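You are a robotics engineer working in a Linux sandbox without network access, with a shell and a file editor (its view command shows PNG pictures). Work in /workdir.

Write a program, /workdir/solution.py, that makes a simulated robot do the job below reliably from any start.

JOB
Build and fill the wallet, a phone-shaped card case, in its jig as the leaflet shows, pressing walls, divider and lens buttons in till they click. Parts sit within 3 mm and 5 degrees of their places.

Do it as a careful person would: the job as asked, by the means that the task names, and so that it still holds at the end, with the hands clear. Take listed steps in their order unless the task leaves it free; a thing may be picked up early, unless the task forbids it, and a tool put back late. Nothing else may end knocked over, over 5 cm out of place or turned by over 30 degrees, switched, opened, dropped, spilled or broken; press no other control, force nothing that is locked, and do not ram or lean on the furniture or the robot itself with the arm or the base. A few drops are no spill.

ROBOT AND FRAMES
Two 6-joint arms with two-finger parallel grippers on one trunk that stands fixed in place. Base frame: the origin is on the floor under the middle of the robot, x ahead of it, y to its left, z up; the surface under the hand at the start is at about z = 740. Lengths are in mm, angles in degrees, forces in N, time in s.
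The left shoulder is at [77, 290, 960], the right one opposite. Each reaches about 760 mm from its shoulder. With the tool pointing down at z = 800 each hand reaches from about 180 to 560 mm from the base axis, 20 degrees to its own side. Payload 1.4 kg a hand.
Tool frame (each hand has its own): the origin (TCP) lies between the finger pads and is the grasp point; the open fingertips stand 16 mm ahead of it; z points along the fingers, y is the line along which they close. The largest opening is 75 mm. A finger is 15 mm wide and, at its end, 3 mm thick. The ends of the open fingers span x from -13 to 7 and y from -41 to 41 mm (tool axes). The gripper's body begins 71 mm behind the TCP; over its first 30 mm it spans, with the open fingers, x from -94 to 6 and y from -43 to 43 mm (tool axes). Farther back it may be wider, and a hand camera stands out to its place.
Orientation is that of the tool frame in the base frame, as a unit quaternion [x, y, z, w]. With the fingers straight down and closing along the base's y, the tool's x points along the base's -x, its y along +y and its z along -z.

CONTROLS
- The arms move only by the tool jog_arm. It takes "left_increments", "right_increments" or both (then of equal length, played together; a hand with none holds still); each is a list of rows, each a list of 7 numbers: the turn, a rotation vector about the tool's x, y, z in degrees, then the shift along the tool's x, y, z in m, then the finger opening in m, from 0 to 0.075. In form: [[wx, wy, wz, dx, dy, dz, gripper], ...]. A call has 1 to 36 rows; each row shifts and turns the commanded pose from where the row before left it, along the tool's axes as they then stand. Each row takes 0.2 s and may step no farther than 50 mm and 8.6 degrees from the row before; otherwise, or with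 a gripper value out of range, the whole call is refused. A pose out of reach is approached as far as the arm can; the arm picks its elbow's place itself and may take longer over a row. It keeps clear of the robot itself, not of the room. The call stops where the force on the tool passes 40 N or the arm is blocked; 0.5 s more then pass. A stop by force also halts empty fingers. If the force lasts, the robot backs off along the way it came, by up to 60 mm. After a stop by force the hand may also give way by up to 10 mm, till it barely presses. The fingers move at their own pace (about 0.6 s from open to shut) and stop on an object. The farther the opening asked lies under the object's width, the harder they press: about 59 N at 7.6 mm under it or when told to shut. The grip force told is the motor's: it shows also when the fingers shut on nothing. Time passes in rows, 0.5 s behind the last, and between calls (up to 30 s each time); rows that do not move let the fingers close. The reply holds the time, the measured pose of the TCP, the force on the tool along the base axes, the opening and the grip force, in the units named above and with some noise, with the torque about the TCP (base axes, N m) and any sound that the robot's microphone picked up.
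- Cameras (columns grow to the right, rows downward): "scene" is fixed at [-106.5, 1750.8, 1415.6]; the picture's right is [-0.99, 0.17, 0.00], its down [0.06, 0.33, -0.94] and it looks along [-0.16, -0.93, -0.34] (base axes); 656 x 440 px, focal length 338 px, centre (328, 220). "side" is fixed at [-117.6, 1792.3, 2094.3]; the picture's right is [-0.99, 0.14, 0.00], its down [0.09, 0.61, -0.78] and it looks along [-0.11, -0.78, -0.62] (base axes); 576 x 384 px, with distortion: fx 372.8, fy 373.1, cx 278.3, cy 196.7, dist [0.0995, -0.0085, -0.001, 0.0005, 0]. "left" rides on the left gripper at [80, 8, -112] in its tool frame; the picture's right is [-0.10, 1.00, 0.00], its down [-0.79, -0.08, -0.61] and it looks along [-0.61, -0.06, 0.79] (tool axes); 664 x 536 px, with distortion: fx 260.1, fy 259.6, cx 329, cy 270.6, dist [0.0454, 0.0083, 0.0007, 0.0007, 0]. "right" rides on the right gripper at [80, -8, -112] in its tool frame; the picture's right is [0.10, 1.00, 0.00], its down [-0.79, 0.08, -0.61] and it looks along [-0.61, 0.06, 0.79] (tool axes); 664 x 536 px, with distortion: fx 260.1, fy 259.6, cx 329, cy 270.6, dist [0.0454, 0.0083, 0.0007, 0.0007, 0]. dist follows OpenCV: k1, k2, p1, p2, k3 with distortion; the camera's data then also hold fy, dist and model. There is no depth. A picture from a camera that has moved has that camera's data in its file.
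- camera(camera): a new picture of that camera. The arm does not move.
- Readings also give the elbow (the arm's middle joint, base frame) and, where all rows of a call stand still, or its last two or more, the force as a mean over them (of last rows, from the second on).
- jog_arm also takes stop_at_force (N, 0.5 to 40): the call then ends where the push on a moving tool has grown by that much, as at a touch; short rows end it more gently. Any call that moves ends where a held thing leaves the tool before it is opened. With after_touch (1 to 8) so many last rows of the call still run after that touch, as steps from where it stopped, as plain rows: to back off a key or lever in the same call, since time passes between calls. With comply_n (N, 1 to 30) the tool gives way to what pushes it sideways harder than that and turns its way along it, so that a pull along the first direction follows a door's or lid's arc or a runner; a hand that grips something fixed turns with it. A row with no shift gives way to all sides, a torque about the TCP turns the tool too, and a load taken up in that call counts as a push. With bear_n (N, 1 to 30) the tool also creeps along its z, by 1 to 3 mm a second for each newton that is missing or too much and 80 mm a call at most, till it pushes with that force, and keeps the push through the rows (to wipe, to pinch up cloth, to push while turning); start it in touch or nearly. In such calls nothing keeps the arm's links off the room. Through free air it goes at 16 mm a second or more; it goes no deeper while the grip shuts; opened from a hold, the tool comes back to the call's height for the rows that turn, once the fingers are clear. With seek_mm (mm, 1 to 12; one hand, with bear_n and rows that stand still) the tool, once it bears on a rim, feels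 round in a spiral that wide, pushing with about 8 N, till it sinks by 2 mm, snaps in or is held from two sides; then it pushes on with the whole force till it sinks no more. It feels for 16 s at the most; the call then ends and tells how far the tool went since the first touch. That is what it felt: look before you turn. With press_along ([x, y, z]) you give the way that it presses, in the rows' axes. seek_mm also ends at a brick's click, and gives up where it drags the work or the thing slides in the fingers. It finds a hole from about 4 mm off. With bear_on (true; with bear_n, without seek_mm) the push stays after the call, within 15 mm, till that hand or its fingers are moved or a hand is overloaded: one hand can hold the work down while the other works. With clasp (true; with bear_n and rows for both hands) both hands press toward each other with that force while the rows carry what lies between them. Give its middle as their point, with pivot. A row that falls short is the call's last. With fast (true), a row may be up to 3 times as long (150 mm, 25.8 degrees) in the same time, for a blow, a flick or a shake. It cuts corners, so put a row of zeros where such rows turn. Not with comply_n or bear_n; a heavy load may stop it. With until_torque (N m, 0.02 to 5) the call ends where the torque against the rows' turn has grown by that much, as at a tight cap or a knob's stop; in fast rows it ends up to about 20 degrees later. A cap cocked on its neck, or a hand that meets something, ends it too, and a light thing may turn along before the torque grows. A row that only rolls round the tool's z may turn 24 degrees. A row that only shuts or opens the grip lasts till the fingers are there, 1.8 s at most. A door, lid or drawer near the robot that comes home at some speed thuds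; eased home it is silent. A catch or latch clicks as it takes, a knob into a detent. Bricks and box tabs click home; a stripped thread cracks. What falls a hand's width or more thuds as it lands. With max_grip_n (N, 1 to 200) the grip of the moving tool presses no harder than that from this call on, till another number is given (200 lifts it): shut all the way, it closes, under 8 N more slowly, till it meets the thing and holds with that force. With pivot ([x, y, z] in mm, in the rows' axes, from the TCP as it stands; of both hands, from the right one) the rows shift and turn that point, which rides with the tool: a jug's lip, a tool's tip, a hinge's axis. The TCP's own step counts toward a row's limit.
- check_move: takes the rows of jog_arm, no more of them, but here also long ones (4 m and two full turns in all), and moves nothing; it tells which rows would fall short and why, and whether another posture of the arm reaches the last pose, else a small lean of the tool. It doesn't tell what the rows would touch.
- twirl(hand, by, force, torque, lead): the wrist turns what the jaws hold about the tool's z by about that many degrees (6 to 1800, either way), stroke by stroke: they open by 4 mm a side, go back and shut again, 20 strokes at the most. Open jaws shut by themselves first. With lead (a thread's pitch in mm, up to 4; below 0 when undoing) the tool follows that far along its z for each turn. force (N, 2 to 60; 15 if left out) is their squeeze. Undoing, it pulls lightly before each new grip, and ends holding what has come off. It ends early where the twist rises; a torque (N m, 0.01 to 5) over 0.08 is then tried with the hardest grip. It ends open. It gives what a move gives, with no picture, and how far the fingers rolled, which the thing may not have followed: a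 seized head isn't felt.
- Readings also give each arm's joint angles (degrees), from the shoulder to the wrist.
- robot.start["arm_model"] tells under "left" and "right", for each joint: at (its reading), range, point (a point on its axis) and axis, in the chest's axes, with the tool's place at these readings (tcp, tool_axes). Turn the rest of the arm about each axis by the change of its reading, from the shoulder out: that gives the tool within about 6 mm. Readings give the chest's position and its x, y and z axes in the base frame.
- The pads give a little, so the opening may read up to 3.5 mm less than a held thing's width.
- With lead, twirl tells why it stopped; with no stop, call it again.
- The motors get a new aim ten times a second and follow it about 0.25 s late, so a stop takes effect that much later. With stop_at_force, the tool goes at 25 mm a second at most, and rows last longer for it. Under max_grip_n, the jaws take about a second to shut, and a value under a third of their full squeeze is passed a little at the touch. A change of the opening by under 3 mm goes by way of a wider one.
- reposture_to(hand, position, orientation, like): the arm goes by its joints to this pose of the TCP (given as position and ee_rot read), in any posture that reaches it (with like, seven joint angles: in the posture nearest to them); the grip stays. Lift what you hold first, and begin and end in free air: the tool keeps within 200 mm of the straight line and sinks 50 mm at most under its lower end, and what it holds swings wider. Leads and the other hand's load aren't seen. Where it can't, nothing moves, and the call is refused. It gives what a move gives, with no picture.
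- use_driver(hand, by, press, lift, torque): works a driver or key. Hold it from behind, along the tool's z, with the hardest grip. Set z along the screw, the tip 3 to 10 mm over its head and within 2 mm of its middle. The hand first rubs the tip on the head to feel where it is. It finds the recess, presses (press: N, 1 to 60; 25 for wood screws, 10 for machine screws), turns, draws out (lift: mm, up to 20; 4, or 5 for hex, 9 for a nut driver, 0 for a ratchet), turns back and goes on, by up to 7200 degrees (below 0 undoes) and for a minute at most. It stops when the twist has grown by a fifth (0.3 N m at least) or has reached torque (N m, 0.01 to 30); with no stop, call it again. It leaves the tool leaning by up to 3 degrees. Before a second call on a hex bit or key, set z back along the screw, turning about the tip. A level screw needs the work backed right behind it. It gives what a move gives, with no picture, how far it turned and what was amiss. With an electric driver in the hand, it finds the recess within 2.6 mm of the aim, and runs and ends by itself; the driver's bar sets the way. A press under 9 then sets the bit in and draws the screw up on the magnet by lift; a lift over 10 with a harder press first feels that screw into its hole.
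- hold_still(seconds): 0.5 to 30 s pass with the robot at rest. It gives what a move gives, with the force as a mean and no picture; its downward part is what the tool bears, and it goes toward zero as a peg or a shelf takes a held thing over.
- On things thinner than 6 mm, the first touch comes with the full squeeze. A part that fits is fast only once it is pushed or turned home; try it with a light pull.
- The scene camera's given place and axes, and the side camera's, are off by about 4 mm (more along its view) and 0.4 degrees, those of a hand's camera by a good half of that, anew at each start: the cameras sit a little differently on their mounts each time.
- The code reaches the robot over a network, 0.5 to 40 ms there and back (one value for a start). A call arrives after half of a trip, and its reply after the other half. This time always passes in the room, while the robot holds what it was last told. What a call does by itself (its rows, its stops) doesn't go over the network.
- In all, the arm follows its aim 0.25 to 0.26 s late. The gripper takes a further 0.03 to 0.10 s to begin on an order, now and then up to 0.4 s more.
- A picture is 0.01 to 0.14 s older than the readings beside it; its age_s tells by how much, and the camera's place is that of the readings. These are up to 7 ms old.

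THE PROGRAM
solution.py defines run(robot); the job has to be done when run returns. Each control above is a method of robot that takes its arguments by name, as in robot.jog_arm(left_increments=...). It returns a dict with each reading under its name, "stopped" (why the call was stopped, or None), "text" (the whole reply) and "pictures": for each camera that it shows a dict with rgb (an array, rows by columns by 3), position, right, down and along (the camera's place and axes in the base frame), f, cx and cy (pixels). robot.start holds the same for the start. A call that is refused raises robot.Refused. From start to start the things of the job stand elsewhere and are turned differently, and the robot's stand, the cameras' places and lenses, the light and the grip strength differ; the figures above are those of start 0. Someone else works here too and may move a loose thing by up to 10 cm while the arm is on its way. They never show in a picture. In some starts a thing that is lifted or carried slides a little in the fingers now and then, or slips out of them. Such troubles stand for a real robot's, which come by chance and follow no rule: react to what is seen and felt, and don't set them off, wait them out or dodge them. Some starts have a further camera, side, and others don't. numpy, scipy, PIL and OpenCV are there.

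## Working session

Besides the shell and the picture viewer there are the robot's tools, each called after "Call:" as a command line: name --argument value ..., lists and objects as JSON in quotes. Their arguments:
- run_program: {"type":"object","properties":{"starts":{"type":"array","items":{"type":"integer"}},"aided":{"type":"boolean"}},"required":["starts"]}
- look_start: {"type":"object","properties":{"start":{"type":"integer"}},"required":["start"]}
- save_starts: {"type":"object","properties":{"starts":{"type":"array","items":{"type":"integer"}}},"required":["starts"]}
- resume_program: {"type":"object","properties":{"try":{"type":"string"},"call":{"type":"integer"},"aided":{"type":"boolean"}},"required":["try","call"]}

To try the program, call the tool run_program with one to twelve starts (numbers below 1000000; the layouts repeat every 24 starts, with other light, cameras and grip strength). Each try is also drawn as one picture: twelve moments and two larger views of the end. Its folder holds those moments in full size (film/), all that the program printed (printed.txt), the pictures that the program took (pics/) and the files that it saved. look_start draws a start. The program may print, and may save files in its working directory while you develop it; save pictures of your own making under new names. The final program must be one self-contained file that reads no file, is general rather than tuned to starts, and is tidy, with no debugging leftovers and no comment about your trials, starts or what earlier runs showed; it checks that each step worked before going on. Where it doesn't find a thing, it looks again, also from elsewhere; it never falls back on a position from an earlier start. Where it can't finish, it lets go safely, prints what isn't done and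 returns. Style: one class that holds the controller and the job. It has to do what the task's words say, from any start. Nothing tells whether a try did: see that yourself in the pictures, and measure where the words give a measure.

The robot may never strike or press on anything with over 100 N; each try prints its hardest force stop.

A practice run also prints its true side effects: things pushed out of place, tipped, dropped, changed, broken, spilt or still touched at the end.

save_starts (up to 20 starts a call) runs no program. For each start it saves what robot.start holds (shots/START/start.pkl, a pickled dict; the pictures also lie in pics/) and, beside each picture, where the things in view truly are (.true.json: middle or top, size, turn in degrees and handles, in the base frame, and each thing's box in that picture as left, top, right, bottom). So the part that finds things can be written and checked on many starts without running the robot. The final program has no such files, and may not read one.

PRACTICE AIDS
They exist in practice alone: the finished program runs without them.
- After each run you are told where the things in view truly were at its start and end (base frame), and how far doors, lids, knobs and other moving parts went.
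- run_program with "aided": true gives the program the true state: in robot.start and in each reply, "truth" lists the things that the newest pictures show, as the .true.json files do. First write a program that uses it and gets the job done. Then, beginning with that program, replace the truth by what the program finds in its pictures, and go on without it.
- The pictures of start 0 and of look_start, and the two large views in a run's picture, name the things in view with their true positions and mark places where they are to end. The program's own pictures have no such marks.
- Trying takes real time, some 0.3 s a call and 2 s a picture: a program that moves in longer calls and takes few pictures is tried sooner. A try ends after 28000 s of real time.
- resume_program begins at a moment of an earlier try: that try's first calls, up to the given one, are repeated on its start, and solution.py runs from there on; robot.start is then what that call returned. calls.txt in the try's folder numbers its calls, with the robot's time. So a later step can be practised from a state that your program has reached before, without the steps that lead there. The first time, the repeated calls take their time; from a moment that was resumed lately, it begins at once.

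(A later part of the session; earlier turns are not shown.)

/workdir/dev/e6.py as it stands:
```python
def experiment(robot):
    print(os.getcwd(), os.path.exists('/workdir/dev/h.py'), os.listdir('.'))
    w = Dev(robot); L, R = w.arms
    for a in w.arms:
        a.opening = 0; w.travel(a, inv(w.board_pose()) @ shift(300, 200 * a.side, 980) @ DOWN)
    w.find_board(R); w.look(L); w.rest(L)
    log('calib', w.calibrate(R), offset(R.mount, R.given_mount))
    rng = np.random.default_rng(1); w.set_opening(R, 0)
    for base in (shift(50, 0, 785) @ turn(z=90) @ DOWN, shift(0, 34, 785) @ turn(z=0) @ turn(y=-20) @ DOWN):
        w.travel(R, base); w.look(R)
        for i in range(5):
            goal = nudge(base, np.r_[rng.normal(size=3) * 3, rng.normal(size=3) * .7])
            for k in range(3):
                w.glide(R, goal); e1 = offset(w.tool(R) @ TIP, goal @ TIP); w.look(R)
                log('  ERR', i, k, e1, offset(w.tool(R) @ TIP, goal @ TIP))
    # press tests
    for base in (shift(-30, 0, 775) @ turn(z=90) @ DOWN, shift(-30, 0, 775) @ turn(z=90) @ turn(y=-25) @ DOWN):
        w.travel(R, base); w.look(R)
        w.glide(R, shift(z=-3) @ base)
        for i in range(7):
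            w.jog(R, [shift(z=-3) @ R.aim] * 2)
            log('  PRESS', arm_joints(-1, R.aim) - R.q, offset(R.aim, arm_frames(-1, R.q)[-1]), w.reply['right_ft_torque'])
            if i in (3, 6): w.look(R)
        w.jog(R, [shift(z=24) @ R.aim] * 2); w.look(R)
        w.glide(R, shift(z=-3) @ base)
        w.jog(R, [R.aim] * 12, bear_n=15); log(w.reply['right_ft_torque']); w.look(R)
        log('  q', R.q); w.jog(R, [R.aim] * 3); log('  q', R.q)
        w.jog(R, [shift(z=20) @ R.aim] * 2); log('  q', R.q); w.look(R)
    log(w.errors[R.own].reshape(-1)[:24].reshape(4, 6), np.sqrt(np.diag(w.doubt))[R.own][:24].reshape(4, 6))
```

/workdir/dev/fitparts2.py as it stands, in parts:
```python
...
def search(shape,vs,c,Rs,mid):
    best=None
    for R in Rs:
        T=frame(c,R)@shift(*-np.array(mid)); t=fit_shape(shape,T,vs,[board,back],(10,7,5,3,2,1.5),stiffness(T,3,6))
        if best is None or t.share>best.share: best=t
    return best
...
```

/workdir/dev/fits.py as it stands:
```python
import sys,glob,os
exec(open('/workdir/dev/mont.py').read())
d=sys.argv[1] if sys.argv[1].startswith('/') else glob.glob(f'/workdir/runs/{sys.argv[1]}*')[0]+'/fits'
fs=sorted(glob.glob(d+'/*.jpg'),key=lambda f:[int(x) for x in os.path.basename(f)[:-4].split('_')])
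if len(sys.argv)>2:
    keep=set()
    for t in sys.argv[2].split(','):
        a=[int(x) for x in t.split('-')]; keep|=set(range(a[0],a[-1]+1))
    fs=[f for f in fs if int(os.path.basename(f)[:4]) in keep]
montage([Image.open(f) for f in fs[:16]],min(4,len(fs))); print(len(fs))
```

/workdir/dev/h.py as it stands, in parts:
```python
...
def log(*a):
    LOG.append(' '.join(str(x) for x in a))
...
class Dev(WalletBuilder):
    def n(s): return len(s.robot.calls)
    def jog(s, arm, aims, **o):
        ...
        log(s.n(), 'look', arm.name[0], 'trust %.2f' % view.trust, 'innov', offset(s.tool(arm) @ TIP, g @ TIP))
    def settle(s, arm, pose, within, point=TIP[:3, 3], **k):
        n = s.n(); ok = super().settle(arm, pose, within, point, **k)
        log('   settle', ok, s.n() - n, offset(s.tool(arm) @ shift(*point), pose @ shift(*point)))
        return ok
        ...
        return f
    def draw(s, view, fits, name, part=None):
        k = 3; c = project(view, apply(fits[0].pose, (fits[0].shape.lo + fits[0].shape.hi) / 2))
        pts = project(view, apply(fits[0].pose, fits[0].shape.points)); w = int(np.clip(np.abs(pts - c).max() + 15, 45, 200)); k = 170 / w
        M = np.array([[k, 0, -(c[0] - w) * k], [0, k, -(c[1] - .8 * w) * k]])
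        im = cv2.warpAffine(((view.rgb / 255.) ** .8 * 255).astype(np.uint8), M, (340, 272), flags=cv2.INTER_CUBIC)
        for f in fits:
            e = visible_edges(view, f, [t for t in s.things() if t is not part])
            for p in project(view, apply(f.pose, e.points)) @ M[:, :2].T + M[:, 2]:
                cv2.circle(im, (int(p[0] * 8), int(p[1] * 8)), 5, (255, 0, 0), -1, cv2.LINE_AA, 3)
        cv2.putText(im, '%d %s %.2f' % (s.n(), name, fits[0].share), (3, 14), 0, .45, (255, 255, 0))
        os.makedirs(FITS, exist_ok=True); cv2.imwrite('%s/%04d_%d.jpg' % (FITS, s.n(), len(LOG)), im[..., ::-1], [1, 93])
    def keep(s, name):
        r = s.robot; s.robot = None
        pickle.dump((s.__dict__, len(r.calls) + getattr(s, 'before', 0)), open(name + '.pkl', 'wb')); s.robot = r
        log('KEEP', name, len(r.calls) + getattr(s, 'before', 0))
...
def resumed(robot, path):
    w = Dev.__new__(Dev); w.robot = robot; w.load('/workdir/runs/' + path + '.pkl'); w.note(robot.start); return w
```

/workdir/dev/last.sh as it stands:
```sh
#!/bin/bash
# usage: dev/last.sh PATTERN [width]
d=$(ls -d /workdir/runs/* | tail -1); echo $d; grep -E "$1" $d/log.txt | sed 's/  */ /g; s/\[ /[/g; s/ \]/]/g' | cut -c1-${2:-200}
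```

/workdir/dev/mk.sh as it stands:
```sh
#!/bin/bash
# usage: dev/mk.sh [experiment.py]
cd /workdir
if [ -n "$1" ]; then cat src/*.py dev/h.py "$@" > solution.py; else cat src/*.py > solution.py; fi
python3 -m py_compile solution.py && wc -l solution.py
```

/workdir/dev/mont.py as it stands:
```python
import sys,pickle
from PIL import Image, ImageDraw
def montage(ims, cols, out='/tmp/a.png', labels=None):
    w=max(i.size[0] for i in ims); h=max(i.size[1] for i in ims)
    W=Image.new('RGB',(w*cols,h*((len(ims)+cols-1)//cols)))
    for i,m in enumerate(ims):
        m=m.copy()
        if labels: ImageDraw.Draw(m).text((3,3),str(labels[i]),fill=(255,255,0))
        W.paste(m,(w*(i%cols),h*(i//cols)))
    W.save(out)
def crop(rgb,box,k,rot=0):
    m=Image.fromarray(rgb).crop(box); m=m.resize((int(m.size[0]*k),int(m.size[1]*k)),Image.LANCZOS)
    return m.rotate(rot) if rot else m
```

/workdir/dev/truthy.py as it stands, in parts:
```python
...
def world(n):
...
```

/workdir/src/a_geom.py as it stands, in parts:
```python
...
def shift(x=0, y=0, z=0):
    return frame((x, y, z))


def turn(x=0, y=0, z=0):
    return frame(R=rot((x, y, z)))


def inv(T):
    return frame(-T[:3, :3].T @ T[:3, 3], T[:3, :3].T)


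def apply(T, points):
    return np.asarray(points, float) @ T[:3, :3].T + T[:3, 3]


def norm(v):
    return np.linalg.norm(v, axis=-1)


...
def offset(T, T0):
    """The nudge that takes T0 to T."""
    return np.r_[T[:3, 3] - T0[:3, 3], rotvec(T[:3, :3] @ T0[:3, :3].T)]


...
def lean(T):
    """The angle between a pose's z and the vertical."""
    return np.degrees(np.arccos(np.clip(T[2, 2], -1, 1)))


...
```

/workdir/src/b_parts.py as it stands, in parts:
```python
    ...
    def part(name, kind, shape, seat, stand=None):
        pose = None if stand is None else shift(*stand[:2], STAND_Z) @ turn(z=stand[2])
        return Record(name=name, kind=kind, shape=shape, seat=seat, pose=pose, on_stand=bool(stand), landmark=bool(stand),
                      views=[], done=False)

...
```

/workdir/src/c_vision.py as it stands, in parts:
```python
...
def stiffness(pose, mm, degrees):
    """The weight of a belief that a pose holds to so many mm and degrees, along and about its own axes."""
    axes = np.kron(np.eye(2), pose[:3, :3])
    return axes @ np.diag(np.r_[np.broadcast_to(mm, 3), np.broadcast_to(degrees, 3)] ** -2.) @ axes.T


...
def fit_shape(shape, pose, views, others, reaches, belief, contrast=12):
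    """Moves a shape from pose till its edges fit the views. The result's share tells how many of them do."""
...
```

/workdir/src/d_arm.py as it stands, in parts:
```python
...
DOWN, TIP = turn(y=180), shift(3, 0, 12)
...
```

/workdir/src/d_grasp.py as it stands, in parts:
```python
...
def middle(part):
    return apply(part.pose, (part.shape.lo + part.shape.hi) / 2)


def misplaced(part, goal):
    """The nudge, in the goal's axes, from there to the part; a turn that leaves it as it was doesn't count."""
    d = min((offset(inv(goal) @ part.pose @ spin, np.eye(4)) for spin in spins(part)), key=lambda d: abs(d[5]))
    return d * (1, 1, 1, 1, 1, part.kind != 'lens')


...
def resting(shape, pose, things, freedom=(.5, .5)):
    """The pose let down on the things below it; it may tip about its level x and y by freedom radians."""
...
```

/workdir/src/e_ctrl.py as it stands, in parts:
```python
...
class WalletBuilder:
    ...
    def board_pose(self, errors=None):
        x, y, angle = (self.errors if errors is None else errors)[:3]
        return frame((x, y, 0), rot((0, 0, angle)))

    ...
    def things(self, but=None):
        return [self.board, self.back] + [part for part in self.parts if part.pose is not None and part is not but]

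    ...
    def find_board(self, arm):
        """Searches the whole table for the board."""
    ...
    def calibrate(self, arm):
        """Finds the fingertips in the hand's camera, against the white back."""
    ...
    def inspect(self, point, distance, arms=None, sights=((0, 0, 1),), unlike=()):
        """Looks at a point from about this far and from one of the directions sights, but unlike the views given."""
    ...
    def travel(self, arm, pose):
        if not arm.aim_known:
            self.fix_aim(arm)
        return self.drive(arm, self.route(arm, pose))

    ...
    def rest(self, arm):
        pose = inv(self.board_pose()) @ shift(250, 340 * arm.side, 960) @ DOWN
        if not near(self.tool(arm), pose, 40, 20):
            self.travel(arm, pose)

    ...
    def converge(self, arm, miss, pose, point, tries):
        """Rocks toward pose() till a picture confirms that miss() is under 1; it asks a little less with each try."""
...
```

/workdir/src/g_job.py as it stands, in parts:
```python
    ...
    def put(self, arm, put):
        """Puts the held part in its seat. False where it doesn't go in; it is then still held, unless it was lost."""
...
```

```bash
            points = apply(pose, hand_points(min(width + spare, 75)))
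            fingers, body = points[:-len(BODY_POINTS)], points[-len(BODY_POINTS):]
            fingers = np.vstack([fingers, fingers + (0, 0, 3), fingers + (0, 0, 8)])
            room = min(self.room(fingers, fixed), self.room(body, fixed) - 8)
            if room > -.4:
                fingers = fingers if swept is None else np.vstack([fingers, swept])
                blockers = [other for other in loose if self.room(np.vstack([fingers, body]) + (0, 0, 0), [other]) < 2.5
                            and clearance(other.shape, apply(inv(other.pose), np.vstack([fingers, body]))).min() < 2.5]
                cost = 4 * max(0, 1 - room / 2) ** 2 + 12 * len(blockers) + (spares[0] - spare) / 4
                best = min(best, (cost, min(width + spare, 75), blockers), key=lambda choice: choice[0])
        return best

    def swept(self, part, pose):
        """Points in the space that a part needs to rise from a pose."""
        points = apply(pose, part.shape.points)
        inner = (points + points.mean(0)) / 2
        return np.vstack([p + (0, 0, z) for p in (points, inner, (points + inner) / 2) for z in (3, 7, 12)])

    def takings(self, part, arm, grasp):
        """The poses in which the arm could take the part with this grasp, cheapest first."""
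        found = []
        for spin, (twist, cost) in itertools.product(spins(part), twists(part)):
            pose = part.pose @ spin @ grasp.grip @ twist @ grasp.hand
            cost += awkward(pose)
            if cost < 6 + min([c for c, _ in found], default=20):
                found.append((cost + self.strain(arm, pose), pose))
        return sorted([f for f in found if f[0] < np.inf], key=lambda f: f[0])[:4]

    def puttings(self, part, arm, grasp, goals):
        """The goals at which the arm could put the part with this grasp, cheapest first."""
        found = []
        for goal in (goal @ spin for goal in goals for spin in spins(part)):
            cost = awkward(goal @ inv(grasp.hold))
            if cost < np.inf:
                found.append((cost + self.strain(arm, goal @ inv(grasp.hold)), goal))
        return sorted([f for f in found if f[0] < np.inf], key=lambda f: f[0])[:4]

    def best_taking(self, part, grasp, takings):
        best = Record(cost=np.inf)
        for cost, pose in takings:
            if cost < best.cost:
                more, opening, blockers = self.crowding(part, pose, grasp.width, (13, 7), self.swept(part, part.pose))
                if cost + more < best.cost:
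                    best = Record(cost=cost + more, pose=pose, opening=opening, blockers=blockers)
        return best

    def best_putting(self, part, grasp, puttings):
        best, handling = Record(cost=np.inf), HANDLING[part.kind]
        for cost, goal in puttings:
            if cost < best.cost:
                drop = handling.lead + 1.2 if part.kind in ('pin', 'sim', 'card') else 0
                more, opening, blockers = self.crowding(part, shift(z=drop) @ goal @ inv(grasp.hold), grasp.width,
                                                        (9, 5, 2.6), self.swept(part, goal))
                if cost + more < best.cost:
                    best = Record(cost=cost + more, goal=goal, opening=opening, blockers=blockers)
        return best

    def plan(self, part, goals):
        """The best way for one arm to take a part and put it at one of the goals."""
        options = []
        for arm, grasp in itertools.product(self.arms, grasps(part)):
            puttings = self.puttings(part, arm, grasp, goals)
            takings = puttings and self.takings(part, arm, grasp)
            if takings:
                options.append((grasp.cost + takings[0][0] + puttings[0][0], arm, grasp, takings, puttings))
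        best = Record(cost=np.inf)
        for least, arm, grasp, takings, puttings in sorted(options, key=lambda option: option[0])[:80]:
            if least < best.cost:
                take, put = self.best_taking(part, grasp, takings), self.best_putting(part, grasp, puttings)
                if grasp.cost + take.cost + put.cost < best.cost:
                    best = Record(cost=grasp.cost + take.cost + put.cost, arm=arm, grasp=grasp, take=take, put=put, second=None)
        return best

    def meeting(self, arm, first, second):
        """The cost and the pose of the part at which an arm can best pass it from its grasp to the other arm's."""
        hands = [inv(grasp.hold) for grasp in (first, second)]
        giver, taker = (apply(hand, hand_points(grasp.width + 14)) for hand, grasp in zip(hands, (first, second)))
        n = len(BODY_POINTS)
        if apart(giver, taker) < 9 or min(apart(giver[-n:], taker), apart(giver, taker[-n:])) < 24:
            return np.inf, None
        up, across = -unit(hands[0][:3, 2] + hands[1][:3, 2]), unit(hands[1][:3, 2] - hands[0][:3, 2]) * arm.side
        level = frame(R=np.array([np.cross(across, up), across, up])) @ shift(*-(hands[0] @ TIP)[:3, 3])
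        options = []
        for x, angle, tilt in itertools.product((350, 420), (-40, -20, 0, 20, 40), (-20, 0, 20)):
            pose = inv(self.board_pose()) @ shift(x, 0, 830) @ turn(y=-tilt) @ turn(z=angle) @ level
            options.append((self.strain(arm, pose @ hands[0]) + self.strain(self.other(arm), pose @ hands[1])
                            + (angle / 40) ** 2 + (tilt / 20) ** 2, pose))
        return min(options, key=lambda option: option[0])

    def plan_hand_over(self, part, goals):
        """The best way for one arm to take a part and for the other to take it over and put it at one of the goals."""
        best = Record(cost=np.inf)
        for arm in self.arms if part.kind == 'strip' else ():
            lists = []
            for hand, choose, poses in ((arm, self.best_taking, self.takings), (self.other(arm), self.best_putting, self.puttings)):
                found = [(g, poses(part, hand, g, *[goals] * (hand is not arm))) for g in grasps(part)]
                found = sorted([(g, p) for g, p in found if p], key=lambda f: f[0].cost + f[1][0][0])[:30]
                lists.append([(g, choose(part, g, p)) for g, p in found])
            pairs = [(first.cost + take.cost + second.cost + put.cost + 6, first, take, second, put)
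                     for (first, take), (second, put) in itertools.product(*lists)]
            for cost, first, take, second, put in sorted(pairs, key=lambda pair: pair[0]):
                if cost + 1 >= best.cost:
                    break
                for spin in spins(part):
                    turned = Record(**{**vars(second), 'grip': spin @ second.grip, 'hold': second.hold @ inv(spin)})
                    more, pose = self.meeting(arm, first, turned)
                    if cost + more < best.cost:
                        best = Record(cost=cost + more, arm=arm, grasp=first, take=take, second=turned, meeting=pose,
                                      put=Record(**{**vars(put), 'goal': put.goal @ inv(spin)}))
        return best

    def plan_to_seat(self, part):
        way = self.plan(part, [part.seat])
        return way if way.cost < 25 else min(way, self.plan_hand_over(part, [part.seat]), key=lambda w: w.cost)

    def spots(self, part):
        """Free, level places near both arms where a part could be set down, some for each way that it may be turned."""
        pitch, grid = 3., level_grid((-330, 330), (-240, 130), 3., BOARD_Z)
        ground = heights(grid.reshape(-1, 3), self.things(part) + self.scenery).reshape(grid.shape[:2]).astype(np.float32)
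        base = apply(self.board_pose(), grid)
        level = (cv2.morphologyEx(ground, cv2.MORPH_GRADIENT, np.ones((3, 3))) < .5) & (ground < BOARD_Z + .5)
        level &= (base[..., 0] > 215) & ((np.abs(grid[..., 0]) > 100) | (np.abs(grid[..., 1]) > 55))
        free = cv2.distanceTransform(np.pad(level, 1).astype(np.uint8), cv2.DIST_L2, 3)[1:-1, 1:-1] * pitch
        order = np.argsort(norm(base[..., :2] - (370, 0)).ravel() - 4 * np.minimum(free, 25).ravel())
        order = order[free.ravel()[order] > 8][::3]
        attitudes = [np.eye(4)] + [turn(x=90)] * (part.kind in ('strip', 'lens') and lean(part.pose) > 50)
        found = []
        for attitude, angle in itertools.product(attitudes, range(0, 360, 30)):
            pose, taken = turn(z=angle) @ attitude @ shift(*-(part.shape.lo + part.shape.hi) / 2), []
            outline = apply(pose, part.shape.points[::3])[:, :2]
            for place in grid.reshape(-1, 3)[order]:
                i, j = np.clip(((outline + place[:2] - grid[0, 0, :2]) / pitch).round().astype(int), 0, (219, 123)).T
                if free[j, i].min() > 8 and all(norm(place - other) > 90 for other in taken):
                    taken.append(place)
                    found.append(resting(part.shape, shift(*place) @ pose, [self.board], (.5 * (part.kind == 'end'), 0)))
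                if len(taken) == 2:
                    break
        return found

    def plan_parking(self, part):
        """The best way to set a part down elsewhere so that it can go on to its seat from there."""
        spots, here, best = self.spots(part), (part.pose, part.on_stand), Record(cost=np.inf)
        for _ in range(10):
            way = self.plan(part, spots)
            if way.cost >= best.cost:
                break
            spots = [spot for spot in spots if not any(near(spot @ spin, way.put.goal, 60, 10) for spin in spins(part))]
            part.pose, part.on_stand = way.put.goal, False
            onward = self.plan_to_seat(part).cost
            part.pose, part.on_stand = here
            way.cost += min(onward, 60)
            best = min(best, way, key=lambda w: w.cost)
            if onward < 25:
                break
        return best
E
python3 - <<'E'
p='/workdir/src/f_plan.py'; s=open(p).read()
s=s.replace('''                blockers = [other for other in loose if self.room(np.vstack([fingers, body]) + (0, 0, 0), [other]) < 2.5
                            and clearance(other.shape, apply(inv(other.pose), np.vstack([fingers, body]))).min() < 2.5]
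''','''                blockers = [other for other in loose
                            if clearance(other.shape, apply(inv(other.pose), np.vstack([fingers, body])), 3).min() < 2.5]
''')
open(p,'w').write(s)
E
cat > src/g_job.py <<'E'

    # ------------------------------------------------------------ taking and putting

    def holding(self, arm, width):
        return width - 4 < arm.gap < width + 4 and arm.gap > 1.2

    def close_on(self, arm, part, grasp):
        """Shuts the fingers on a part. They centre and square it; the rest of its pose stays as it was."""
        d = offset(inv(self.tool(arm)) @ part.pose @ grasp.grip, grasp.hold @ grasp.grip)
        self.set_opening(arm, 0, max_grip_n=HANDLING[part.kind].grip)
        part.landmark = part.on_stand = False
        part.views = []
        if not self.holding(arm, grasp.width):
            return False
        arm.held, arm.grasp = part, grasp
        arm.hold = nudge(grasp.hold @ grasp.grip, d * (1, 0, 1, 0, 1, 0)) @ inv(grasp.grip)
        return True

    def respin(self, part, grasp, pose):
        """Of a part's equal poses, takes the one that this grasp at this tool pose means."""
        part.pose = min((part.pose @ spin for spin in spins(part)), key=lambda T: norm(offset(T, pose @ grasp.hold)[3:]))

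    def take(self, part, way):
        """Picks a part up. False where it isn't where it was seen or the fingers miss it."""
        arm, grasp = way.arm, way.grasp
        self.respin(part, grasp, way.take.pose)
        relative, arm.opening = inv(part.pose) @ way.take.pose, way.take.opening
        self.rest(self.other(arm))
        if not self.travel(arm, shift(z=16) @ way.take.pose):
            return False
        part.landmark = False
        if not self.confirm(part, self.look(arm)):
            return False
        part.landmark, pose = True, part.pose @ relative
        across = (way.take.opening - grasp.width) / 5
        within = np.r_[np.abs(pose[:2, :2]) @ (1.5, across), .5 if part.kind in ('pin', 'sim', 'card') else .8, 2, 2, 2]
        self.glide(arm, shift(z=2) @ pose, 5)
        self.look(arm)
        if self.settle(arm, pose, within) and self.close_on(arm, part, grasp):
            self.glide(arm, shift(z=22) @ self.tool(arm), 5)
            return self.measure(arm)
        part.landmark = False
        self.let_go(arm, way.take.opening)
        return False

    def let_go(self, arm, opening):
        """Opens the fingers and rises."""
        part, arm.held = arm.held, None
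        self.set_opening(arm, max(opening, arm.gap + 3.1))
        if part and part.kind == 'card':
            self.set_opening(arm, opening - 10)
        self.glide(arm, shift(z=25) @ self.tool(arm), 5)

    def measure(self, arm, watched=False):
        """Finds how the part lies in the fingers, if watched with the other hand's camera too. False if it is gone."""
        part, views = arm.held, []
        if watched and self.holding(arm, arm.grasp.width):
            sideways = self.tool(arm)[:3, 1]
            sights = [unit(sideways * side + (0, 0, .9)) for side in (-1, 1)]
            views = [self.inspect(middle(part), 230, [self.other(arm)], sights)]
        views = [view for view in views if view and view.trust > .4] + [self.look(arm)]
        axes, fit = frame(R=self.tool(arm)[:3, :3]), None
        for mm, degrees, reaches in (((1.5, .4, 1.5 if len(views) > 1 else .4), (.7, 3 if len(views) > 1 else .7, .7), (4, 3, 2, 1.5, 1.2, 1.2)),
                                     ((5, .6, 3), (1, 8, 1), (12, 9, 6, 4, 3, 2, 1.5, 1.2, 1.2))):
            found = self.refit(part, views, stiffness(axes, mm, degrees), reaches)
            fit = found if fit is None or found.share > fit.share + .1 else fit
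            if fit.share > .6:
                break
        if not self.holding(arm, arm.grasp.width):
            arm.held, part.pose = None, None
            return False
        if fit.share > .45:
            part.pose, arm.hold = fit.pose, inv(self.tool(arm)) @ fit.pose
        return True

    def hand_over(self, way):
        """Passes the held part to the other hand. Gives the arm that holds it in the end, if any."""
        giver, taker, grasp = way.arm, self.other(way.arm), way.second
        part, taker.opening = giver.held, grasp.width + 14
        self.travel(giver, way.meeting @ inv(giver.hold))
        if not self.measure(giver):
            return None
        self.travel(taker, part.pose @ inv(grasp.hold) @ shift(z=-70))
        for back in (30, 0):
            views = [self.look(giver), self.look(taker)]
            fit = self.refit(part, views, stiffness(frame(R=self.tool(giver)[:3, :3]), (2, .7, 2), (1, 3, 1)))
            if fit.share < .45 or not self.holding(giver, giver.grasp.width):
                self.rest(taker)
                return giver
            part.pose, giver.hold = fit.pose, inv(self.tool(giver)) @ fit.pose
            self.glide(taker, part.pose @ inv(grasp.hold) @ shift(z=-back), 6)
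        self.look(taker)
        self.settle(taker, part.pose @ inv(grasp.hold), np.array((1.2, 1.2, 1.2, 2, 2, 2)))
        giver.held = None
        if not self.close_on(taker, part, grasp):
            giver.held, taker.opening = part, grasp.width + 14
            giver, taker = taker, giver
        self.set_opening(giver, giver.gap + 14)
        self.glide(giver, self.tool(giver) @ shift(z=-60))
        self.rest(giver)
        return taker

    def descent(self, arm):
        """How the held part moves for each mm that the shoulder alone lifts it, and the joint angles for that mm."""
        d = self.jacobian(arm, arm.hold[:3, 3])[:, 1]
        return d / d[2], np.eye(6)[1] / d[2]

    def landing(self, arm, goal):
        """How far the held part would be off a goal (in its axes) if the shoulder alone lowered it to that height."""
        pose = nudge(arm.held.pose, self.descent(arm)[0] * (goal[2, 3] - arm.held.pose[2, 3]))
        return offset(inv(goal) @ pose, np.eye(4))

    def land(self, arm, goal, within, newtons):
        """Lines the held part up over a goal, lowers it there and presses. With only the shoulder moving, the other
        joints stay stuck and the part keeps its course. Gives the aim that lifts it again."""
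        part, point = arm.held, arm.hold[:3, 3]
        within = np.r_[within[:2], 1, 1.5, 1.5, within[2]]
        self.converge(arm, lambda: np.abs(self.landing(arm, goal) / within).max() + 9 * (part.pose[2, 3] > goal[2, 3] + 8),
                      lambda: nudge(goal, 4 * self.descent(arm)[0]) @ inv(arm.hold), point, 12)
        above, height, lift = arm.aim, part.pose[2, 3] - goal[2, 3], self.descent(arm)[1]
        start = above - np.sign(lift) * FRICTION
        low, press = start - height * lift, self.push(arm, newtons, point)
        self.jog(arm, [start, start - height / 2 * lift, low, low + press / 2, low + press])
        return above + np.sign(lift) * (FRICTION + .3)

    def unload(self, arm):
        self.jog(arm, [arm.q + arm.lag] * 2)

    def fingers_below(self, arm):
        """How far the fingers would reach below the held part's underside."""
        return max(0, -apply(inv(arm.hold), hand_points(arm.gap))[:, 2].min())

    def put(self, arm, put):
        """Puts the held part in its seat. False where it doesn't go in; it is then still held, unless it was lost."""
        part, goal, handling, clicks = arm.held, put.goal, HANDLING[arm.held.kind], self.clicks
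        self.travel(arm, shift(z=handling.lead + 12) @ goal @ inv(arm.hold))
        for attempt in range(12):
            if attempt % 3 == 0 and not self.measure(arm, part.kind in ('strip', 'end')):
                return False
            dropped = part.kind in ('pin', 'sim', 'card')
            lead = handling.lead + (self.fingers_below(arm) if dropped and handling.push else 0)
            above = self.land(arm, shift(z=lead) @ goal, handling.aim, handling.push)
            self.look(arm)
            miss = misplaced(part, goal)
            if handling.clicks:
                if self.clicks > clicks or (np.abs(miss[:2]).max() < 1.2 and miss[2] < lead - .4):
                    self.jog(arm, [arm.aim + self.push(arm, newtons, arm.hold[:3, 3]) for newtons in (2, 4, 6, 6)])
                good = self.clicks > clicks
            else:
                good = (np.abs(miss[[0, 1, 5]]) < 1.15 * handling.aim).all() and (part.kind != 'insert' or miss[2] < 1.2)
            if good:
                if not dropped:
                    self.unload(arm)
                self.let_go(arm, put.opening)
                part.pose = goal
                return True
            self.jog(arm, [above] * 2)
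        self.glide(arm, shift(z=15) @ self.tool(arm))
        return False

    def set_down(self, arm, put):
        """Sets the held part down on a free spot."""
        part = arm.held
        self.travel(arm, shift(z=14) @ put.goal @ inv(arm.hold))
        if self.measure(arm):
            self.land(arm, put.goal, (3, 3, 5), 1)
            self.unload(arm)
            self.let_go(arm, put.opening)
            part.pose = put.goal

    # ------------------------------------------------------------ the job

    def confirm(self, part, view):
        """Checks in a new view that a part is where it was, and refines that."""
        fit = self.refit(part, [view], stiffness(part.pose, (2, 2, .2 if part.on_stand else 1), (.3, .3, 3) if part.on_stand else 2))
        if fit.share < .5:
            part.pose, part.on_stand, part.views = None, False, []
            return False
        part.pose = fit.pose
        return True

    def seated(self, part, arm):
        """Checks by sight that a part sits in its seat."""
        views = [self.look(arm)]
        fit = self.refit(part, views, stiffness(part.pose, (2, 2, .7), 3))
        mm, degrees = HANDLING[part.kind].fit
        part.pose = fit.pose
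        miss = misplaced(part, part.seat)
        part.done = fit.share > .5 and norm(miss[:3]) < mm and norm(miss[3:]) < degrees
        return part.done

    def park(self, part):
        if self.examine(part):
            way = self.plan_parking(part)
            if way.cost < np.inf and self.take(part, way):
                self.set_down(way.arm, way.put)

    def install(self, part):
        for attempt in range(6):
            if not self.examine(part):
                continue
            way = self.plan_to_seat(part)
            if way.cost == np.inf:
                self.park(part)
            elif way.take.blockers + way.put.blockers:
                self.park((way.take.blockers + way.put.blockers)[0])
            elif self.take(part, way):
                arm = self.hand_over(way) if way.second else way.arm
                if arm and self.put(arm, way.put):
                    if self.seated(part, arm):
                        return True
                return False
        return False
E
cat > dev/truthy.py <<'E'
exec(open('/workdir/dev/lib.py').read())
NAMES={'divider':'divider','far long wall':'long wall','near long wall':'long wall','grey end wall':'grey end','white end wall':'white end','far lens':'lens','near lens':'lens'}
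def world(n):
    S=start_of(n); w=WalletBuilder(Fake(S)); T=truth_of(n)
    b=[t for t in T if 'board' in t['name']][0]; w.errors[:3]=*b['centre'][:2],b['yaw']; used=[]
    for p in w.parts:
        if p.name not in NAMES: continue
        ts=[t for t in T if NAMES[p.name] in t['name'] and not any(t is u for u in used)]
        if not ts: continue
        t=ts[0]; used.append(t); c=apply(inv(w.board_pose()),t['centre']); mid=(p.shape.lo+p.shape.hi)/2
        yaw=t['yaw']+90+(90 if t['size'][1]>t['size'][0] else 0)+(180 if 'grey' in p.name else 0)
        att=turn(x=90) if t['tilt']>55 else np.eye(4)
        p.pose=resting(p.shape,shift(*c)@turn(z=yaw)@att@shift(*-mid),[x for x in w.things(p) if getattr(x,'on_stand',True)],(0 if p.kind=='strip' else .5,.5)); p.truth=t
    return w
E
cat > dev/planall.py <<'E'
import sys
exec(open('/workdir/dev/truthy.py').read())
for n in eval(sys.argv[1]):
    w=world(n); out=[]; t0=time.time()
    for p in w.parts:
        if p.pose is not None:
            s=''
            for k in range(4):
                way=w.plan_to_seat(p); b=p if way.cost==np.inf else (way.take.blockers+way.put.blockers+[None])[0]
                if b is None: s+='%s%s%.0f'%(way.arm.name[0],'H' if way.second else '',way.cost); break
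                pk=w.plan_parking(b); s+='(%d:%.0f)'%([x is b for x in w.parts].index(True),pk.cost)
                if pk.cost==np.inf: break
                b.pose,b.on_stand=pk.put.goal,False
            out.append(s)
        else: out.append('?')
        p.pose,p.done,p.on_stand=p.seat,True,False
    print(n,w.errors[:2].astype(int),' '.join(out),'%.0fs'%(time.time()-t0),flush=True)
E
export OMP_NUM_THREADS=1 OPENBLAS_NUM_THREADS=1; sed -i 's|^for f in sorted(glob.glob(./workdir/src/\*.py.)): .*|exec(compile("".join(open(f).read() for f in sorted(glob.glob("/workdir/src/*.py"))),"src","exec"))|' dev/lib.py; timeout 500 python3 dev/planall.py "[3,0]" 2>&1 | tail -12
```

```text
3 [375 -45] r6 r3 r7 r6 l9 r5 l5 l5 r10 r6 r6 r3 r2 r2 7s
Traceback (most recent call last):
  File "/workdir/dev/planall.py", line 11, in <module>
    pk=w.plan_parking(b); s+='(%d:%.0f)'%([x is b for x in w.parts].index(True),pk.cost)
  File "src", line 1203, in plan_parking
  File "src", line 1187, in spots
TypeError: can't multiply sequence by non-int of type 'numpy.bool'
```

```bash
cd /workdir && python3 - <<'E'
p='/workdir/src/f_plan.py'; s=open(p).read()
s=s.replace("""        attitudes = [np.eye(4)] + [turn(x=90)] * (part.kind in ('strip', 'lens') and lean(part.pose) > 50)
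""","""        attitudes = [np.eye(4), turn(x=90)] if part.kind in ('strip', 'lens') and lean(part.pose) > 50 else [np.eye(4)]
""")
open(p,'w').write(s)
E
export OMP_NUM_THREADS=1 OPENBLAS_NUM_THREADS=1; (timeout 550 python3 dev/planall.py "range(0,24,2)" > /tmp/p0.txt 2>&1 &) ; timeout 550 python3 dev/planall.py "range(1,24,2)" > /tmp/p1.txt 2>&1; sleep 15; cat /tmp/p0.txt /tmp/p1.txt | cut -c1-200
```

```text
0 [525  55] (6:15)l15 l8 l11 l12 l11 l7 l6 l10 (8:17)r12 r19 r18 r9 r7 r6 16s
2 [525 -95] (0:16)r7 r4 r9 r9 (4:inf) r12 (12:10)l12 r9 (8:16)r9 r8 r8 r7 r4 r14 22s
4 [525 -95] (0:16)r6 r4 r9 r9 ? r11 r6 l12 (8:17)r9 r8 r8 r7 r4 l22 10s
6 [425 105] l7 l4 l7 l7 l9 lH19 l4 l5 l13 l9 r11 r6 r4 l3 8s
8 [525  55] l15 l8 l11 l12 l12 l21 l8 l9 r11 r19 r18 r9 l10 l6 4s
10 [425 105] l7 l4 l7 l7 l7 l5 l5 l4 l8 l9 r11 r6 l4 l3 6s
12 [475   5] (13:7)l13 r5 r9 r9 lH19 l9 l6 l15 r11 r9 r10 r6 r4 r3 9s
14 [375  55] (8:9)l7 l4 l7 l7 l7 l5 l4 r12 r7 r7 r7 r4 r3 l3 10s
16 [375 105] l6 l3 l7 l6 l8 l6 rH15 l5 l7 l8 r9 r4 l3 l2 10s
18 [375 -45] (8:9)r6 r3 r7 r6 r8 r7 l5 l5 r7 r6 r6 r3 r3 l4 11s
20 [525  55] (8:16)l15 l8 l11 l12 l11 rH21 lH20 (7:19)l11 r11 r19 r18 r9 r8 r6 19s
22 [425   5] r10 r4 r8 r8 (6:9)l9 l8 r5 r15 r7 r7 r7 r4 r3 r3 13s
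1 [425 -95] (5:8)r7 r3 r7 r6 r8 r4 lH16 (7:23)r13 (8:18)r8 r6 r6 r4 r3 r3 24s
3 [375 -45] r6 r3 r7 r6 l9 r5 l5 l5 r10 r6 r6 r3 r2 r2 7s
5 [375 -45] r6 r3 r7 r6 r8 r11 (8:12)l5 l8 r7 r6 r6 r3 r3 r3 14s
7 [475 -45] r14 r4 r8 r8 l12 r10 r6 l7 (8:14)r9 r8 r8 r5 r9 r5 10s
9 [525   5] (4:15)l18 r7 r10 r12 r11 l9 (8:17)l7 l11 r10 r14 r14 r8 r5 r5 13s
11 [475  55] l11 l5 l9 l10 l9 lH24 rH19 l6 l10 r12 r12 r7 l7 (13:inf) 15s
13 [375  55] (4:8)l7 l4 l7 l7 l7 (6:7)lH18 l4 l6 (8:11)l7 r7 r7 r4 l3 l3 26s
15 [375 -95] r5 r3 r6 r6 r7 r7 r5 r5 l18 r5 r6 r3 r2 r7 5s
17 [425 -95] (6:8)r7 r3 r7 r6 r8 r6 r4 r7 r10 r6 r6 r4 r2 r4 12s
19 [425  55] l8 l4 l8 l8 l7 lH18 l5 l14 l14 r9 r9 r5 l3 r3 7s
21 [475 -45] r14 r4 r8 r8 lH23 l11 l6 l12 (12:7)l19 r8 r8 r5 r3 r4 10s
23 [375  55] l7 l4 l7 l7 l8 l5 l4 l4 r9 r7 r7 r4 (12:16)r14 l3 19s
```

```bash
cd /workdir && python3 - <<'E'
p='/workdir/src/g_job.py'; s=open(p).read()
s=s.replace('''    def seated(self, part, arm):''','''    def identify(self, part, place, angles, views):
        """The best fit of a part near a place, over the ways that it may lie when turned by one of the angles."""
        centre, others, fits = (part.shape.lo + part.shape.hi) / 2, self.things(part), []
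        rolls = {'strip': (0, -30, 30, -90, 90), 'lens': (0, 45, 90)}.get(part.kind, (0,))
        for (i, angle), roll in itertools.product(enumerate(angles), rolls):
            if roll or not i or part.kind != 'lens':
                pose = shift(*place[:2], 760) @ turn(z=angle) @ turn(x=roll) @ shift(*-centre)
                pose = resting(part.shape, pose, others, (.5, 0) if part.kind == 'end' else (0, .4))
                fits.append(fit_shape(part.shape, pose, views, others, (6, 4, 3, 2, 1.5, 1.2, 1.2),
                                      stiffness(pose, (4, 4, 3), (10, 5, 5))))
        return max(fits, key=lambda fit: fit.share * fit.count ** .25)

    def examine(self, part):
        """Makes sure of a loose part's pose from two sides, close up."""
        if part.pose is None and not self.search(part):
            return False
        if part.on_stand or part.views:
            return True
        views = [self.inspect(middle(part), 180)]
        views = [view for view in views + [self.inspect(middle(part), 180, unlike=views)] if view]
        angle = np.degrees(np.arctan2(part.pose[1, 0], part.pose[0, 0]))
        fit = self.identify(part, middle(part), range(0, 360, 45) if part.kind == 'lens' else (angle,), views)
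        part.pose, part.views = (fit.pose, views) if fit.share > .5 else (None, [])
        return part.pose is not None

    def seated(self, part, arm):''')
open(p,'w').write(s)
p='/workdir/dev/h.py'; s=open(p).read()
a=s.index('    def settle('); b=s.index('    def draw(')
s=s[:a]+'''    def converge(s, arm, miss, *a):
        n = s.n(); ok = super().converge(arm, miss, *a)
        log('   converge', ok, s.n() - n, '%.2f' % miss())
        return ok
    def refit(s, part, views, *a, **k):
        f = super().refit(part, views, *a, **k)
        log('   refit', part.name, len(views), 'share %.2f n %d' % (f.share, f.count), 'moved', offset(f.pose, part.pose))
        for v in views: s.draw(v, [f], part.name, part)
        return f
    def identify(s, part, place, angles, views):
        f = super().identify(part, place, angles, views)
        log('>> identify', part.name, 'share %.2f n %d' % (f.share, f.count), 'lean %.0f' % lean(f.pose), apply(s.board_pose() @ f.pose, (part.shape.lo + part.shape.hi) / 2), s.near_truth(part, f.pose))
        for v in views: s.draw(v, [f], part.name, part)
        return f
    def near_truth(s, part, pose):
        c = apply(s.board_pose() @ pose, (part.shape.lo + part.shape.hi) / 2)
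        ts = [t for t in s.robot.truth or [] if TRUE_NAME(part) in t['name']]
        t = min(ts, key=lambda t: norm(t['centre'] - c), default=None)
        return t and (t['centre'], t['yaw'], t['tilt'])
    def take(s, part, way):
        log('>> TAKE', s.n(), part.name, way.arm.name, 'cost %.1f' % way.cost, 'open %.0f %.0f' % (way.take.opening, way.put.opening), 'grip', way.grasp.grip[:3, 3], 'tilt %.0f' % lean(way.grasp.hand @ DOWN), 'H' if way.second else '')
        ok = super().take(part, way); log('>> took', s.n(), ok, 'gap', way.arm.gap, offset(way.arm.hold @ way.grasp.grip, way.grasp.hold @ way.grasp.grip) if ok else '')
        return ok
    def measure(s, arm, watched=False):
        h, part = arm.hold, arm.held; ok = super().measure(arm, watched); log('>> measure', s.n(), ok, watched, 'changed', offset(arm.hold @ arm.grasp.grip, h @ arm.grasp.grip))
        return ok
    def land(s, arm, goal, within, newtons):
        n = s.n(); r = super().land(arm, goal, within, newtons); s.landed = goal; log('>> land', n, s.n(), 'Fz', arm.force[2], 'clicks', s.clicks)
        return r
    def look(s, arm):
        v = super().look(arm)
        if getattr(s, 'landed', None) is not None and arm.held: log('>>    at', misplaced(arm.held, s.landed)); s.landed = None
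        return v
    def seated(s, part, arm):
        ok = super().seated(part, arm); log('>> SEATED', s.n(), part.name, ok, misplaced(part, part.seat) if part.pose is not None else None, s.near_truth(part, part.seat), 'clock', s.reply['clock'])
        return ok
    def install(s, part):
        s.keep('k%d' % [p is part for p in s.parts].index(True)); return super().install(part)
'''+s[b:]
s+='''def TRUE_NAME(part): return {'strip': 'divider' if 'div' in part.name else 'long wall', 'lens': 'lens', 'cover': 'cover', 'insert': 'insert', 'pin': 'eject'}.get(part.kind, ' '.join(part.name.split()[:2]).replace(' card', ' travel'))
'''
s=s.replace("pickle.dump((s.__dict__,","pickle.dump((s.__dict__,").replace("def n(s): return len(s.robot.calls)","def n(s): return len(s.robot.calls) + getattr(s, 'before', 0)")
open(p,'w').write(s)
E
cat > dev/e13.py <<'E'
def startup(w):
    L, R = w.arms; w.seen = {}
    for a in w.arms:
        a.opening = 10; w.travel(a, inv(w.board_pose()) @ shift(300, 200 * a.side, 980) @ DOWN)
    w.find_board(R); w.look(L)
    for a in w.arms: log('>> calib', w.calibrate(a), offset(a.mount, a.given_mount))
    w.survey = []
    for x, y in ((-90, -105), (-280, -105), (-280, 75), (-90, 75), (90, -105), (280, -105), (280, 75), (90, 75)):
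        w.survey.append(w.inspect(np.array((x, y, 750.)), 280)); log('>> survey', w.n(), '%.2f' % w.survey[-1].trust)
        for t in w.robot.truth or []: w.seen[t['name'], tuple(np.round(np.array(t['centre'][:2]) / 8))] = t
    pickle.dump(([{k: x for k, x in vars(v).items() if k != 'image'} for v in w.survey], w.errors[:3], list(w.seen.values())), open('survey.pkl', 'wb')); w.survey = []
    used = []
    for p in w.parts:
        ts = [t for t in w.seen.values() if TRUE_NAME(p) in t['name'] and not any(norm(np.subtract(t['centre'], u['centre'])) < 5 for u in used)]
        if p.on_stand or not ts: continue
        t = ts[0]; used.append(t); c = apply(inv(w.board_pose()), t['centre']); mid = (p.shape.lo + p.shape.hi) / 2
        yaw = t['yaw'] + 90 + (90 if t['size'][1] > t['size'][0] else 0) + (180 if 'grey' in p.name else 0)
        p.pose = resting(p.shape, shift(*c) @ turn(z=yaw) @ turn(x=90 * (t['tilt'] > 55)) @ shift(*-mid), [x for x in w.things(p) if getattr(x, 'on_stand', True)], (0 if p.kind == 'strip' else .5, .5))
Dev.search = lambda s, part: False
def experiment(robot):
    if RESUME: w = resumed(robot, RESUME)
    else: w = Dev(robot); startup(w)
    for part in w.parts[FIRST:LAST]:
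        if not w.install(part):
            log('>> FAILED', part.name)
            for a in w.arms:
                if a.held: return
    for a in w.arms: w.rest(a)
E
echo "RESUME, FIRST, LAST = None, 0, 14" > /tmp/cfg.py; dev/mk.sh dev/e13.py /tmp/cfg.py
```

```text
1584 solution.py
```

Call:
run_program --starts '[3]' --aided true

```text
start 3: the program ran to its end; ended at 177 s after 128 calls; force stops 0; side effects: wl insert is still touched; picture: runs/017_start3/film.png
truly, at the start (base frame, mm): sim pocket insert middle [459.0, -45.0, 759.0], turned 0.0 degrees; red sim card middle [287.0, 10.0, 756.0], turned -90.0 degrees; green sim card middle [287.0, -45.0, 756.0], turned -90.0 degrees; orange eject pin middle [287.0, -103.0, 757.0], turned -90.0 degrees; yellow travel card middle [283.0, -295.0, 756.0], turned -90.0 degrees; purple travel card middle [363.0, -295.0, 756.0], turned -90.0 degrees; blue wallet cover middle [455.0, -248.0, 761.0], turned -90.0 degrees; long wall strip middle [229.0, 49.0, 751.0], turned -175.0 degrees; long wall strip middle [407.0, 278.0, 751.0], turned -54.0 degrees; white end wall middle [465.0, 31.0, 753.0], turned -130.0 degrees; grey end wall middle [229.0, -92.0, 748.0], turned -51.0 degrees; divider strip middle [479.0, 261.0, 753.0], turned 159.0 degrees; black lens button middle [217.0, -207.0, 745.0], turned 160.0 degrees; black lens button middle [347.0, -410.0, 745.0], turned -74.0 degrees; slotted wallet back middle [375.0, -45.0, 751.0], turned -90.0 degrees; wallet parts board middle [375.0, -45.0, 748.0], turned -90.0 degrees
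truly, at the end (base frame, mm): sim pocket insert middle [380.0, -97.0, 773.0], turned -90.0 degrees; red sim card middle [287.0, 10.0, 756.0], turned -90.0 degrees; green sim card middle [287.0, -45.0, 756.0], turned -90.0 degrees; orange eject pin middle [287.0, -103.0, 757.0], turned -90.0 degrees; yellow travel card middle [283.0, -295.0, 756.0], turned -90.0 degrees; purple travel card middle [363.0, -295.0, 756.0], turned -90.0 degrees; blue wallet cover middle [455.0, -248.0, 761.0], turned -90.0 degrees; long wall strip middle [229.0, 49.0, 751.0], turned -175.0 degrees; long wall strip middle [407.0, 278.0, 751.0], turned -54.0 degrees; white end wall middle [465.0, 31.0, 753.0], turned -130.0 degrees; grey end wall middle [229.0, -92.0, 748.0], turned -51.0 degrees; divider strip middle [479.0, 261.0, 753.0], turned 159.0 degrees; wallet parts board middle [375.0, -45.0, 748.0], turned -90.0 degrees; slotted wallet back middle [375.0, -45.0, 751.0], turned -90.0 degrees; wallet leaflet middle [671.0, -105.0, 873.0], turned -97.0 degrees
calls 128 real 158 s in calls 151 s
```

```bash
cd /workdir && dev/last.sh '^>>|Error' 150
```

```text
/workdir/runs/017_start3
>> calib 0.9411764705882353 [0.34 2.38 0.39 0.1 -0.07 -0.2]
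>> calib 0.9852941176470589 [-3.64 1.63 -1.03 -0.09 -0.08 -0.04]
>> survey 19 0.87
>> survey 21 0.90
>> survey 23 0.72
>> survey 25 0.86
>> survey 28 0.84
>> survey 30 0.89
>> survey 32 0.95
>> survey 34 0.88
>> TAKE 34 insert right cost 5.7 open 49 45 grip [0. 0. 3.3] tilt 8 
>> measure 45 True False changed [0.63 -0.05 0.16 -1.01 0.41 0.08]
>> took 45 True gap 35.4 [-0.87 -0.05 -0.54 -1.01 -0.01 0.09]
>> measure 47 True False changed [0.08 0.04 -0.03 -0.59 0.07 0.07]
>> land 47 51 Fz 1.4 clicks 0
>> at [0.44 -1.26 -1.48 -0.09 -0.22 0.11]
>> land 53 61 Fz 2.6 clicks 0
>> at [0.64 -1.49 -1.59 -0.26 -0.08 -0.01]
>> land 63 67 Fz 3.1 clicks 0
>> at [-0.25 0.81 0.28 0.1 0.08 -0.15]
>> measure 70 True False changed [0.11 -0. -0.09 -0.32 0.12 0.02]
>> land 70 75 Fz 3.3 clicks 0
>> at [0.06 0.86 0.23 0.15 0.13 -0.04]
>> land 77 80 Fz 3.3 clicks 0
>> at [-1.12 0.32 0.96 0.34 0.23 0.17]
>> land 82 85 Fz 1.7 clicks 0
>> at [0.78 -0.74 -1.36 -0.21 -0.11 0.09]
>> measure 88 True False changed [0.12 0.14 -0.11 -0.17 0.1 -0.01]
>> land 88 91 Fz 2.3 clicks 0
>> at [0.32 1.43 0.41 0.12 0.12 -0.1]
>> land 93 96 Fz 3.0 clicks 0
>> at [0.12 0.89 0.1 0.06 0.05 -0.23]
>> land 98 101 Fz 3.2 clicks 0
>> at [-0.17 0.62 -0.11 0.03 0.04 0.05]
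>> measure 104 True False changed [-0.13 -0.16 0.01 0.06 -0.61 0.03]
>> land 104 111 Fz 4.2 clicks 0
>> at [-1.75 2.19 0.96 0.4 0.3 0.06]
>> land 113 117 Fz 4.3 clicks 0
>> at [-1.11 0.2 0.45 0.1 0.07 0.]
>> land 119 125 Fz 3.3 clicks 0
>> at [0.02 1.8 0.55 -0.02 0.17 -0.03]
>> FAILED insert
```

```bash
cd /workdir && sed 's/  */ /g; s/\[ /[/g' runs/017_start3/log.txt | sed -n '/>> TAKE/,/>> land 63/p' | cut -c1-130; python3 dev/fits.py 017 36-90
```

```text
>> TAKE 34 insert right cost 5.7 open 49 45 grip [0. 0. 3.3] tilt 8 
36 jog r 27 tip [-0.88 84.11 779.42] F [-0.7 0.2 0.5] gap 48.9 0.0 
37 look r trust 0.82 innov [-0.87 -2.48 -1.5 -0.34 -0.14 0.35]
 refit insert 1 share 0.89 n 331 moved [0.18 -0.07 0.03 0.04 -0.19 0.08]
38 jog r 4 tip [-0.72 82.55 766.05] F [-0.7 -0.4 0.4] gap 48.9 0.1 
39 look r trust 0.82 innov [-0.42 -0.24 -0.17 -0.03 0.02 0.14]
40 jog r 9 tip [0.13 83.66 762.64] F [4.7 3.6 -1.3] gap 48.9 0.1 
41 jog r 9 tip [1.17 82.41 763.54] F [-2.6 -2. 0.2] gap 48.9 0.1 
42 look r trust 0.82 innov [0.34 -0.28 -0.59 -0.02 -0.14 -0.04]
 converge True 3 1.09
43 jog r 1 {'max_grip_n': 25} tip [0.92 82.22 764.68] F [-4.2 -2.1 0.3] gap 35.4 23.3 
44 jog r 6 tip [1.59 81.45 785.09] F [0.7 0.3 -0.4] gap 35.4 23.2 
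45 look r trust 0.80 innov [0.52 -0.01 -0.53 -0.07 -0.03 -0.1 ]
 refit insert 1 share 0.83 n 254 moved [0.63 -0.01 -0.24 -1.02 -0.41 0.04]
>> measure 45 True False changed [0.63 -0.05 0.16 -1.01 0.41 0.08]
>> took 45 True gap 35.4 [-0.87 -0.05 -0.54 -1.01 -0.01 0.09]
46 jog r 19 tip [53.22 -0.84 772.34] F [-0.6 -0.6 1.7] gap 35.4 23.7 
47 look r trust 0.79 innov [-0.29 0.29 -0.58 0.13 0.11 0.07]
 refit insert 1 share 0.76 n 229 moved [-0.07 -0.08 0.02 -0.07 0.6 0.01]
>> measure 47 True False changed [0.08 0.04 -0.03 -0.59 0.07 0.07]
48 jog r 9 tip [53.71 -1.82 762.5 ] F [-1.6 0.1 -1.6] gap 35.4 23.5 
49 jog r 9 tip [52.63 1.54 764.11] F [0.5 -0.6 -1.7] gap 35.4 23.4 
50 look r trust 0.81 innov [-0.39 -0.28 -0.15 0.03 -0.09 0.03]
 converge True 3 0.93
51 jog r 5 tip [54.1 -2.42 758.83] F [0.3 0.3 1.4] gap 35.4 23.2 
>> land 47 51 Fz 1.4 clicks 0
52 look r trust 0.74 innov [0.2 0.45 0.2 -0.01 0.05 -0.04]
>> at [0.44 -1.26 -1.48 -0.09 -0.22 0.11]
53 jog r 2 tip [52.08 1.94 767.67] F [0.2 0.8 -1.2] gap 35.4 23.3 
54 look r trust 0.74 innov [0.3 -0.59 -0.63 -0.13 -0.08 0.03]
55 jog r 9 tip [53.78 0.09 764.73] F [-1.6 -0.2 0.4] gap 35.4 23.8 
56 jog r 9 tip [52.34 2.25 765.74] F [0.2 -0.4 -0.6] gap 35.4 24.0 
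57 look r trust 0.75 innov [-0.09 0.43 0.33 0.08 0.01 -0.01]
58 jog r 9 tip [53.27 1.84 765.41] F [-0.6 -0.1 0.7] gap 35.4 23.8 
59 jog r 9 tip [53.21 0.71 764.34] F [-0.4 0.5 -0.5] gap 35.4 23.9 
60 look r trust 0.76 innov [-0.27 -0.24 -0.1 -0.04 0.03 0.01]
 converge True 7 0.78
61 jog r 5 tip [54.24 -2.59 758.44] F [-1.1 -0.3 2.6] gap 35.4 24.1 
>> land 53 61 Fz 2.6 clicks 0
62 look r trust 0.67 innov [0.26 0.42 0.49 0.07 0.03 -0.07]
>> at [0.64 -1.49 -1.59 -0.26 -0.08 -0.01]
63 jog r 2 tip [53.16 0.2 766.46] F [2.3 0.5 -1.8] gap 35.4 23.7 
64 jog r 9 tip [51.73 2.65 765.45] F [0. 0.5 -0.6] gap 35.4 23.5 
65 jog r 9 tip [52.99 0.85 764.95] F [0.4 -0.6 -0.3] gap 35.4 24.1 
66 look r trust 0.68 innov [0.45 -0.09 -0.46 -0.07 -0.06 -0.05]
 converge True 3 1.06
67 jog r 5 tip [54.15 -0.09 760.1 ] F [-1.2 -0.7 3.1] gap 35.4 23.7 
>> land 63 67 Fz 3.1 clicks 0
5
```

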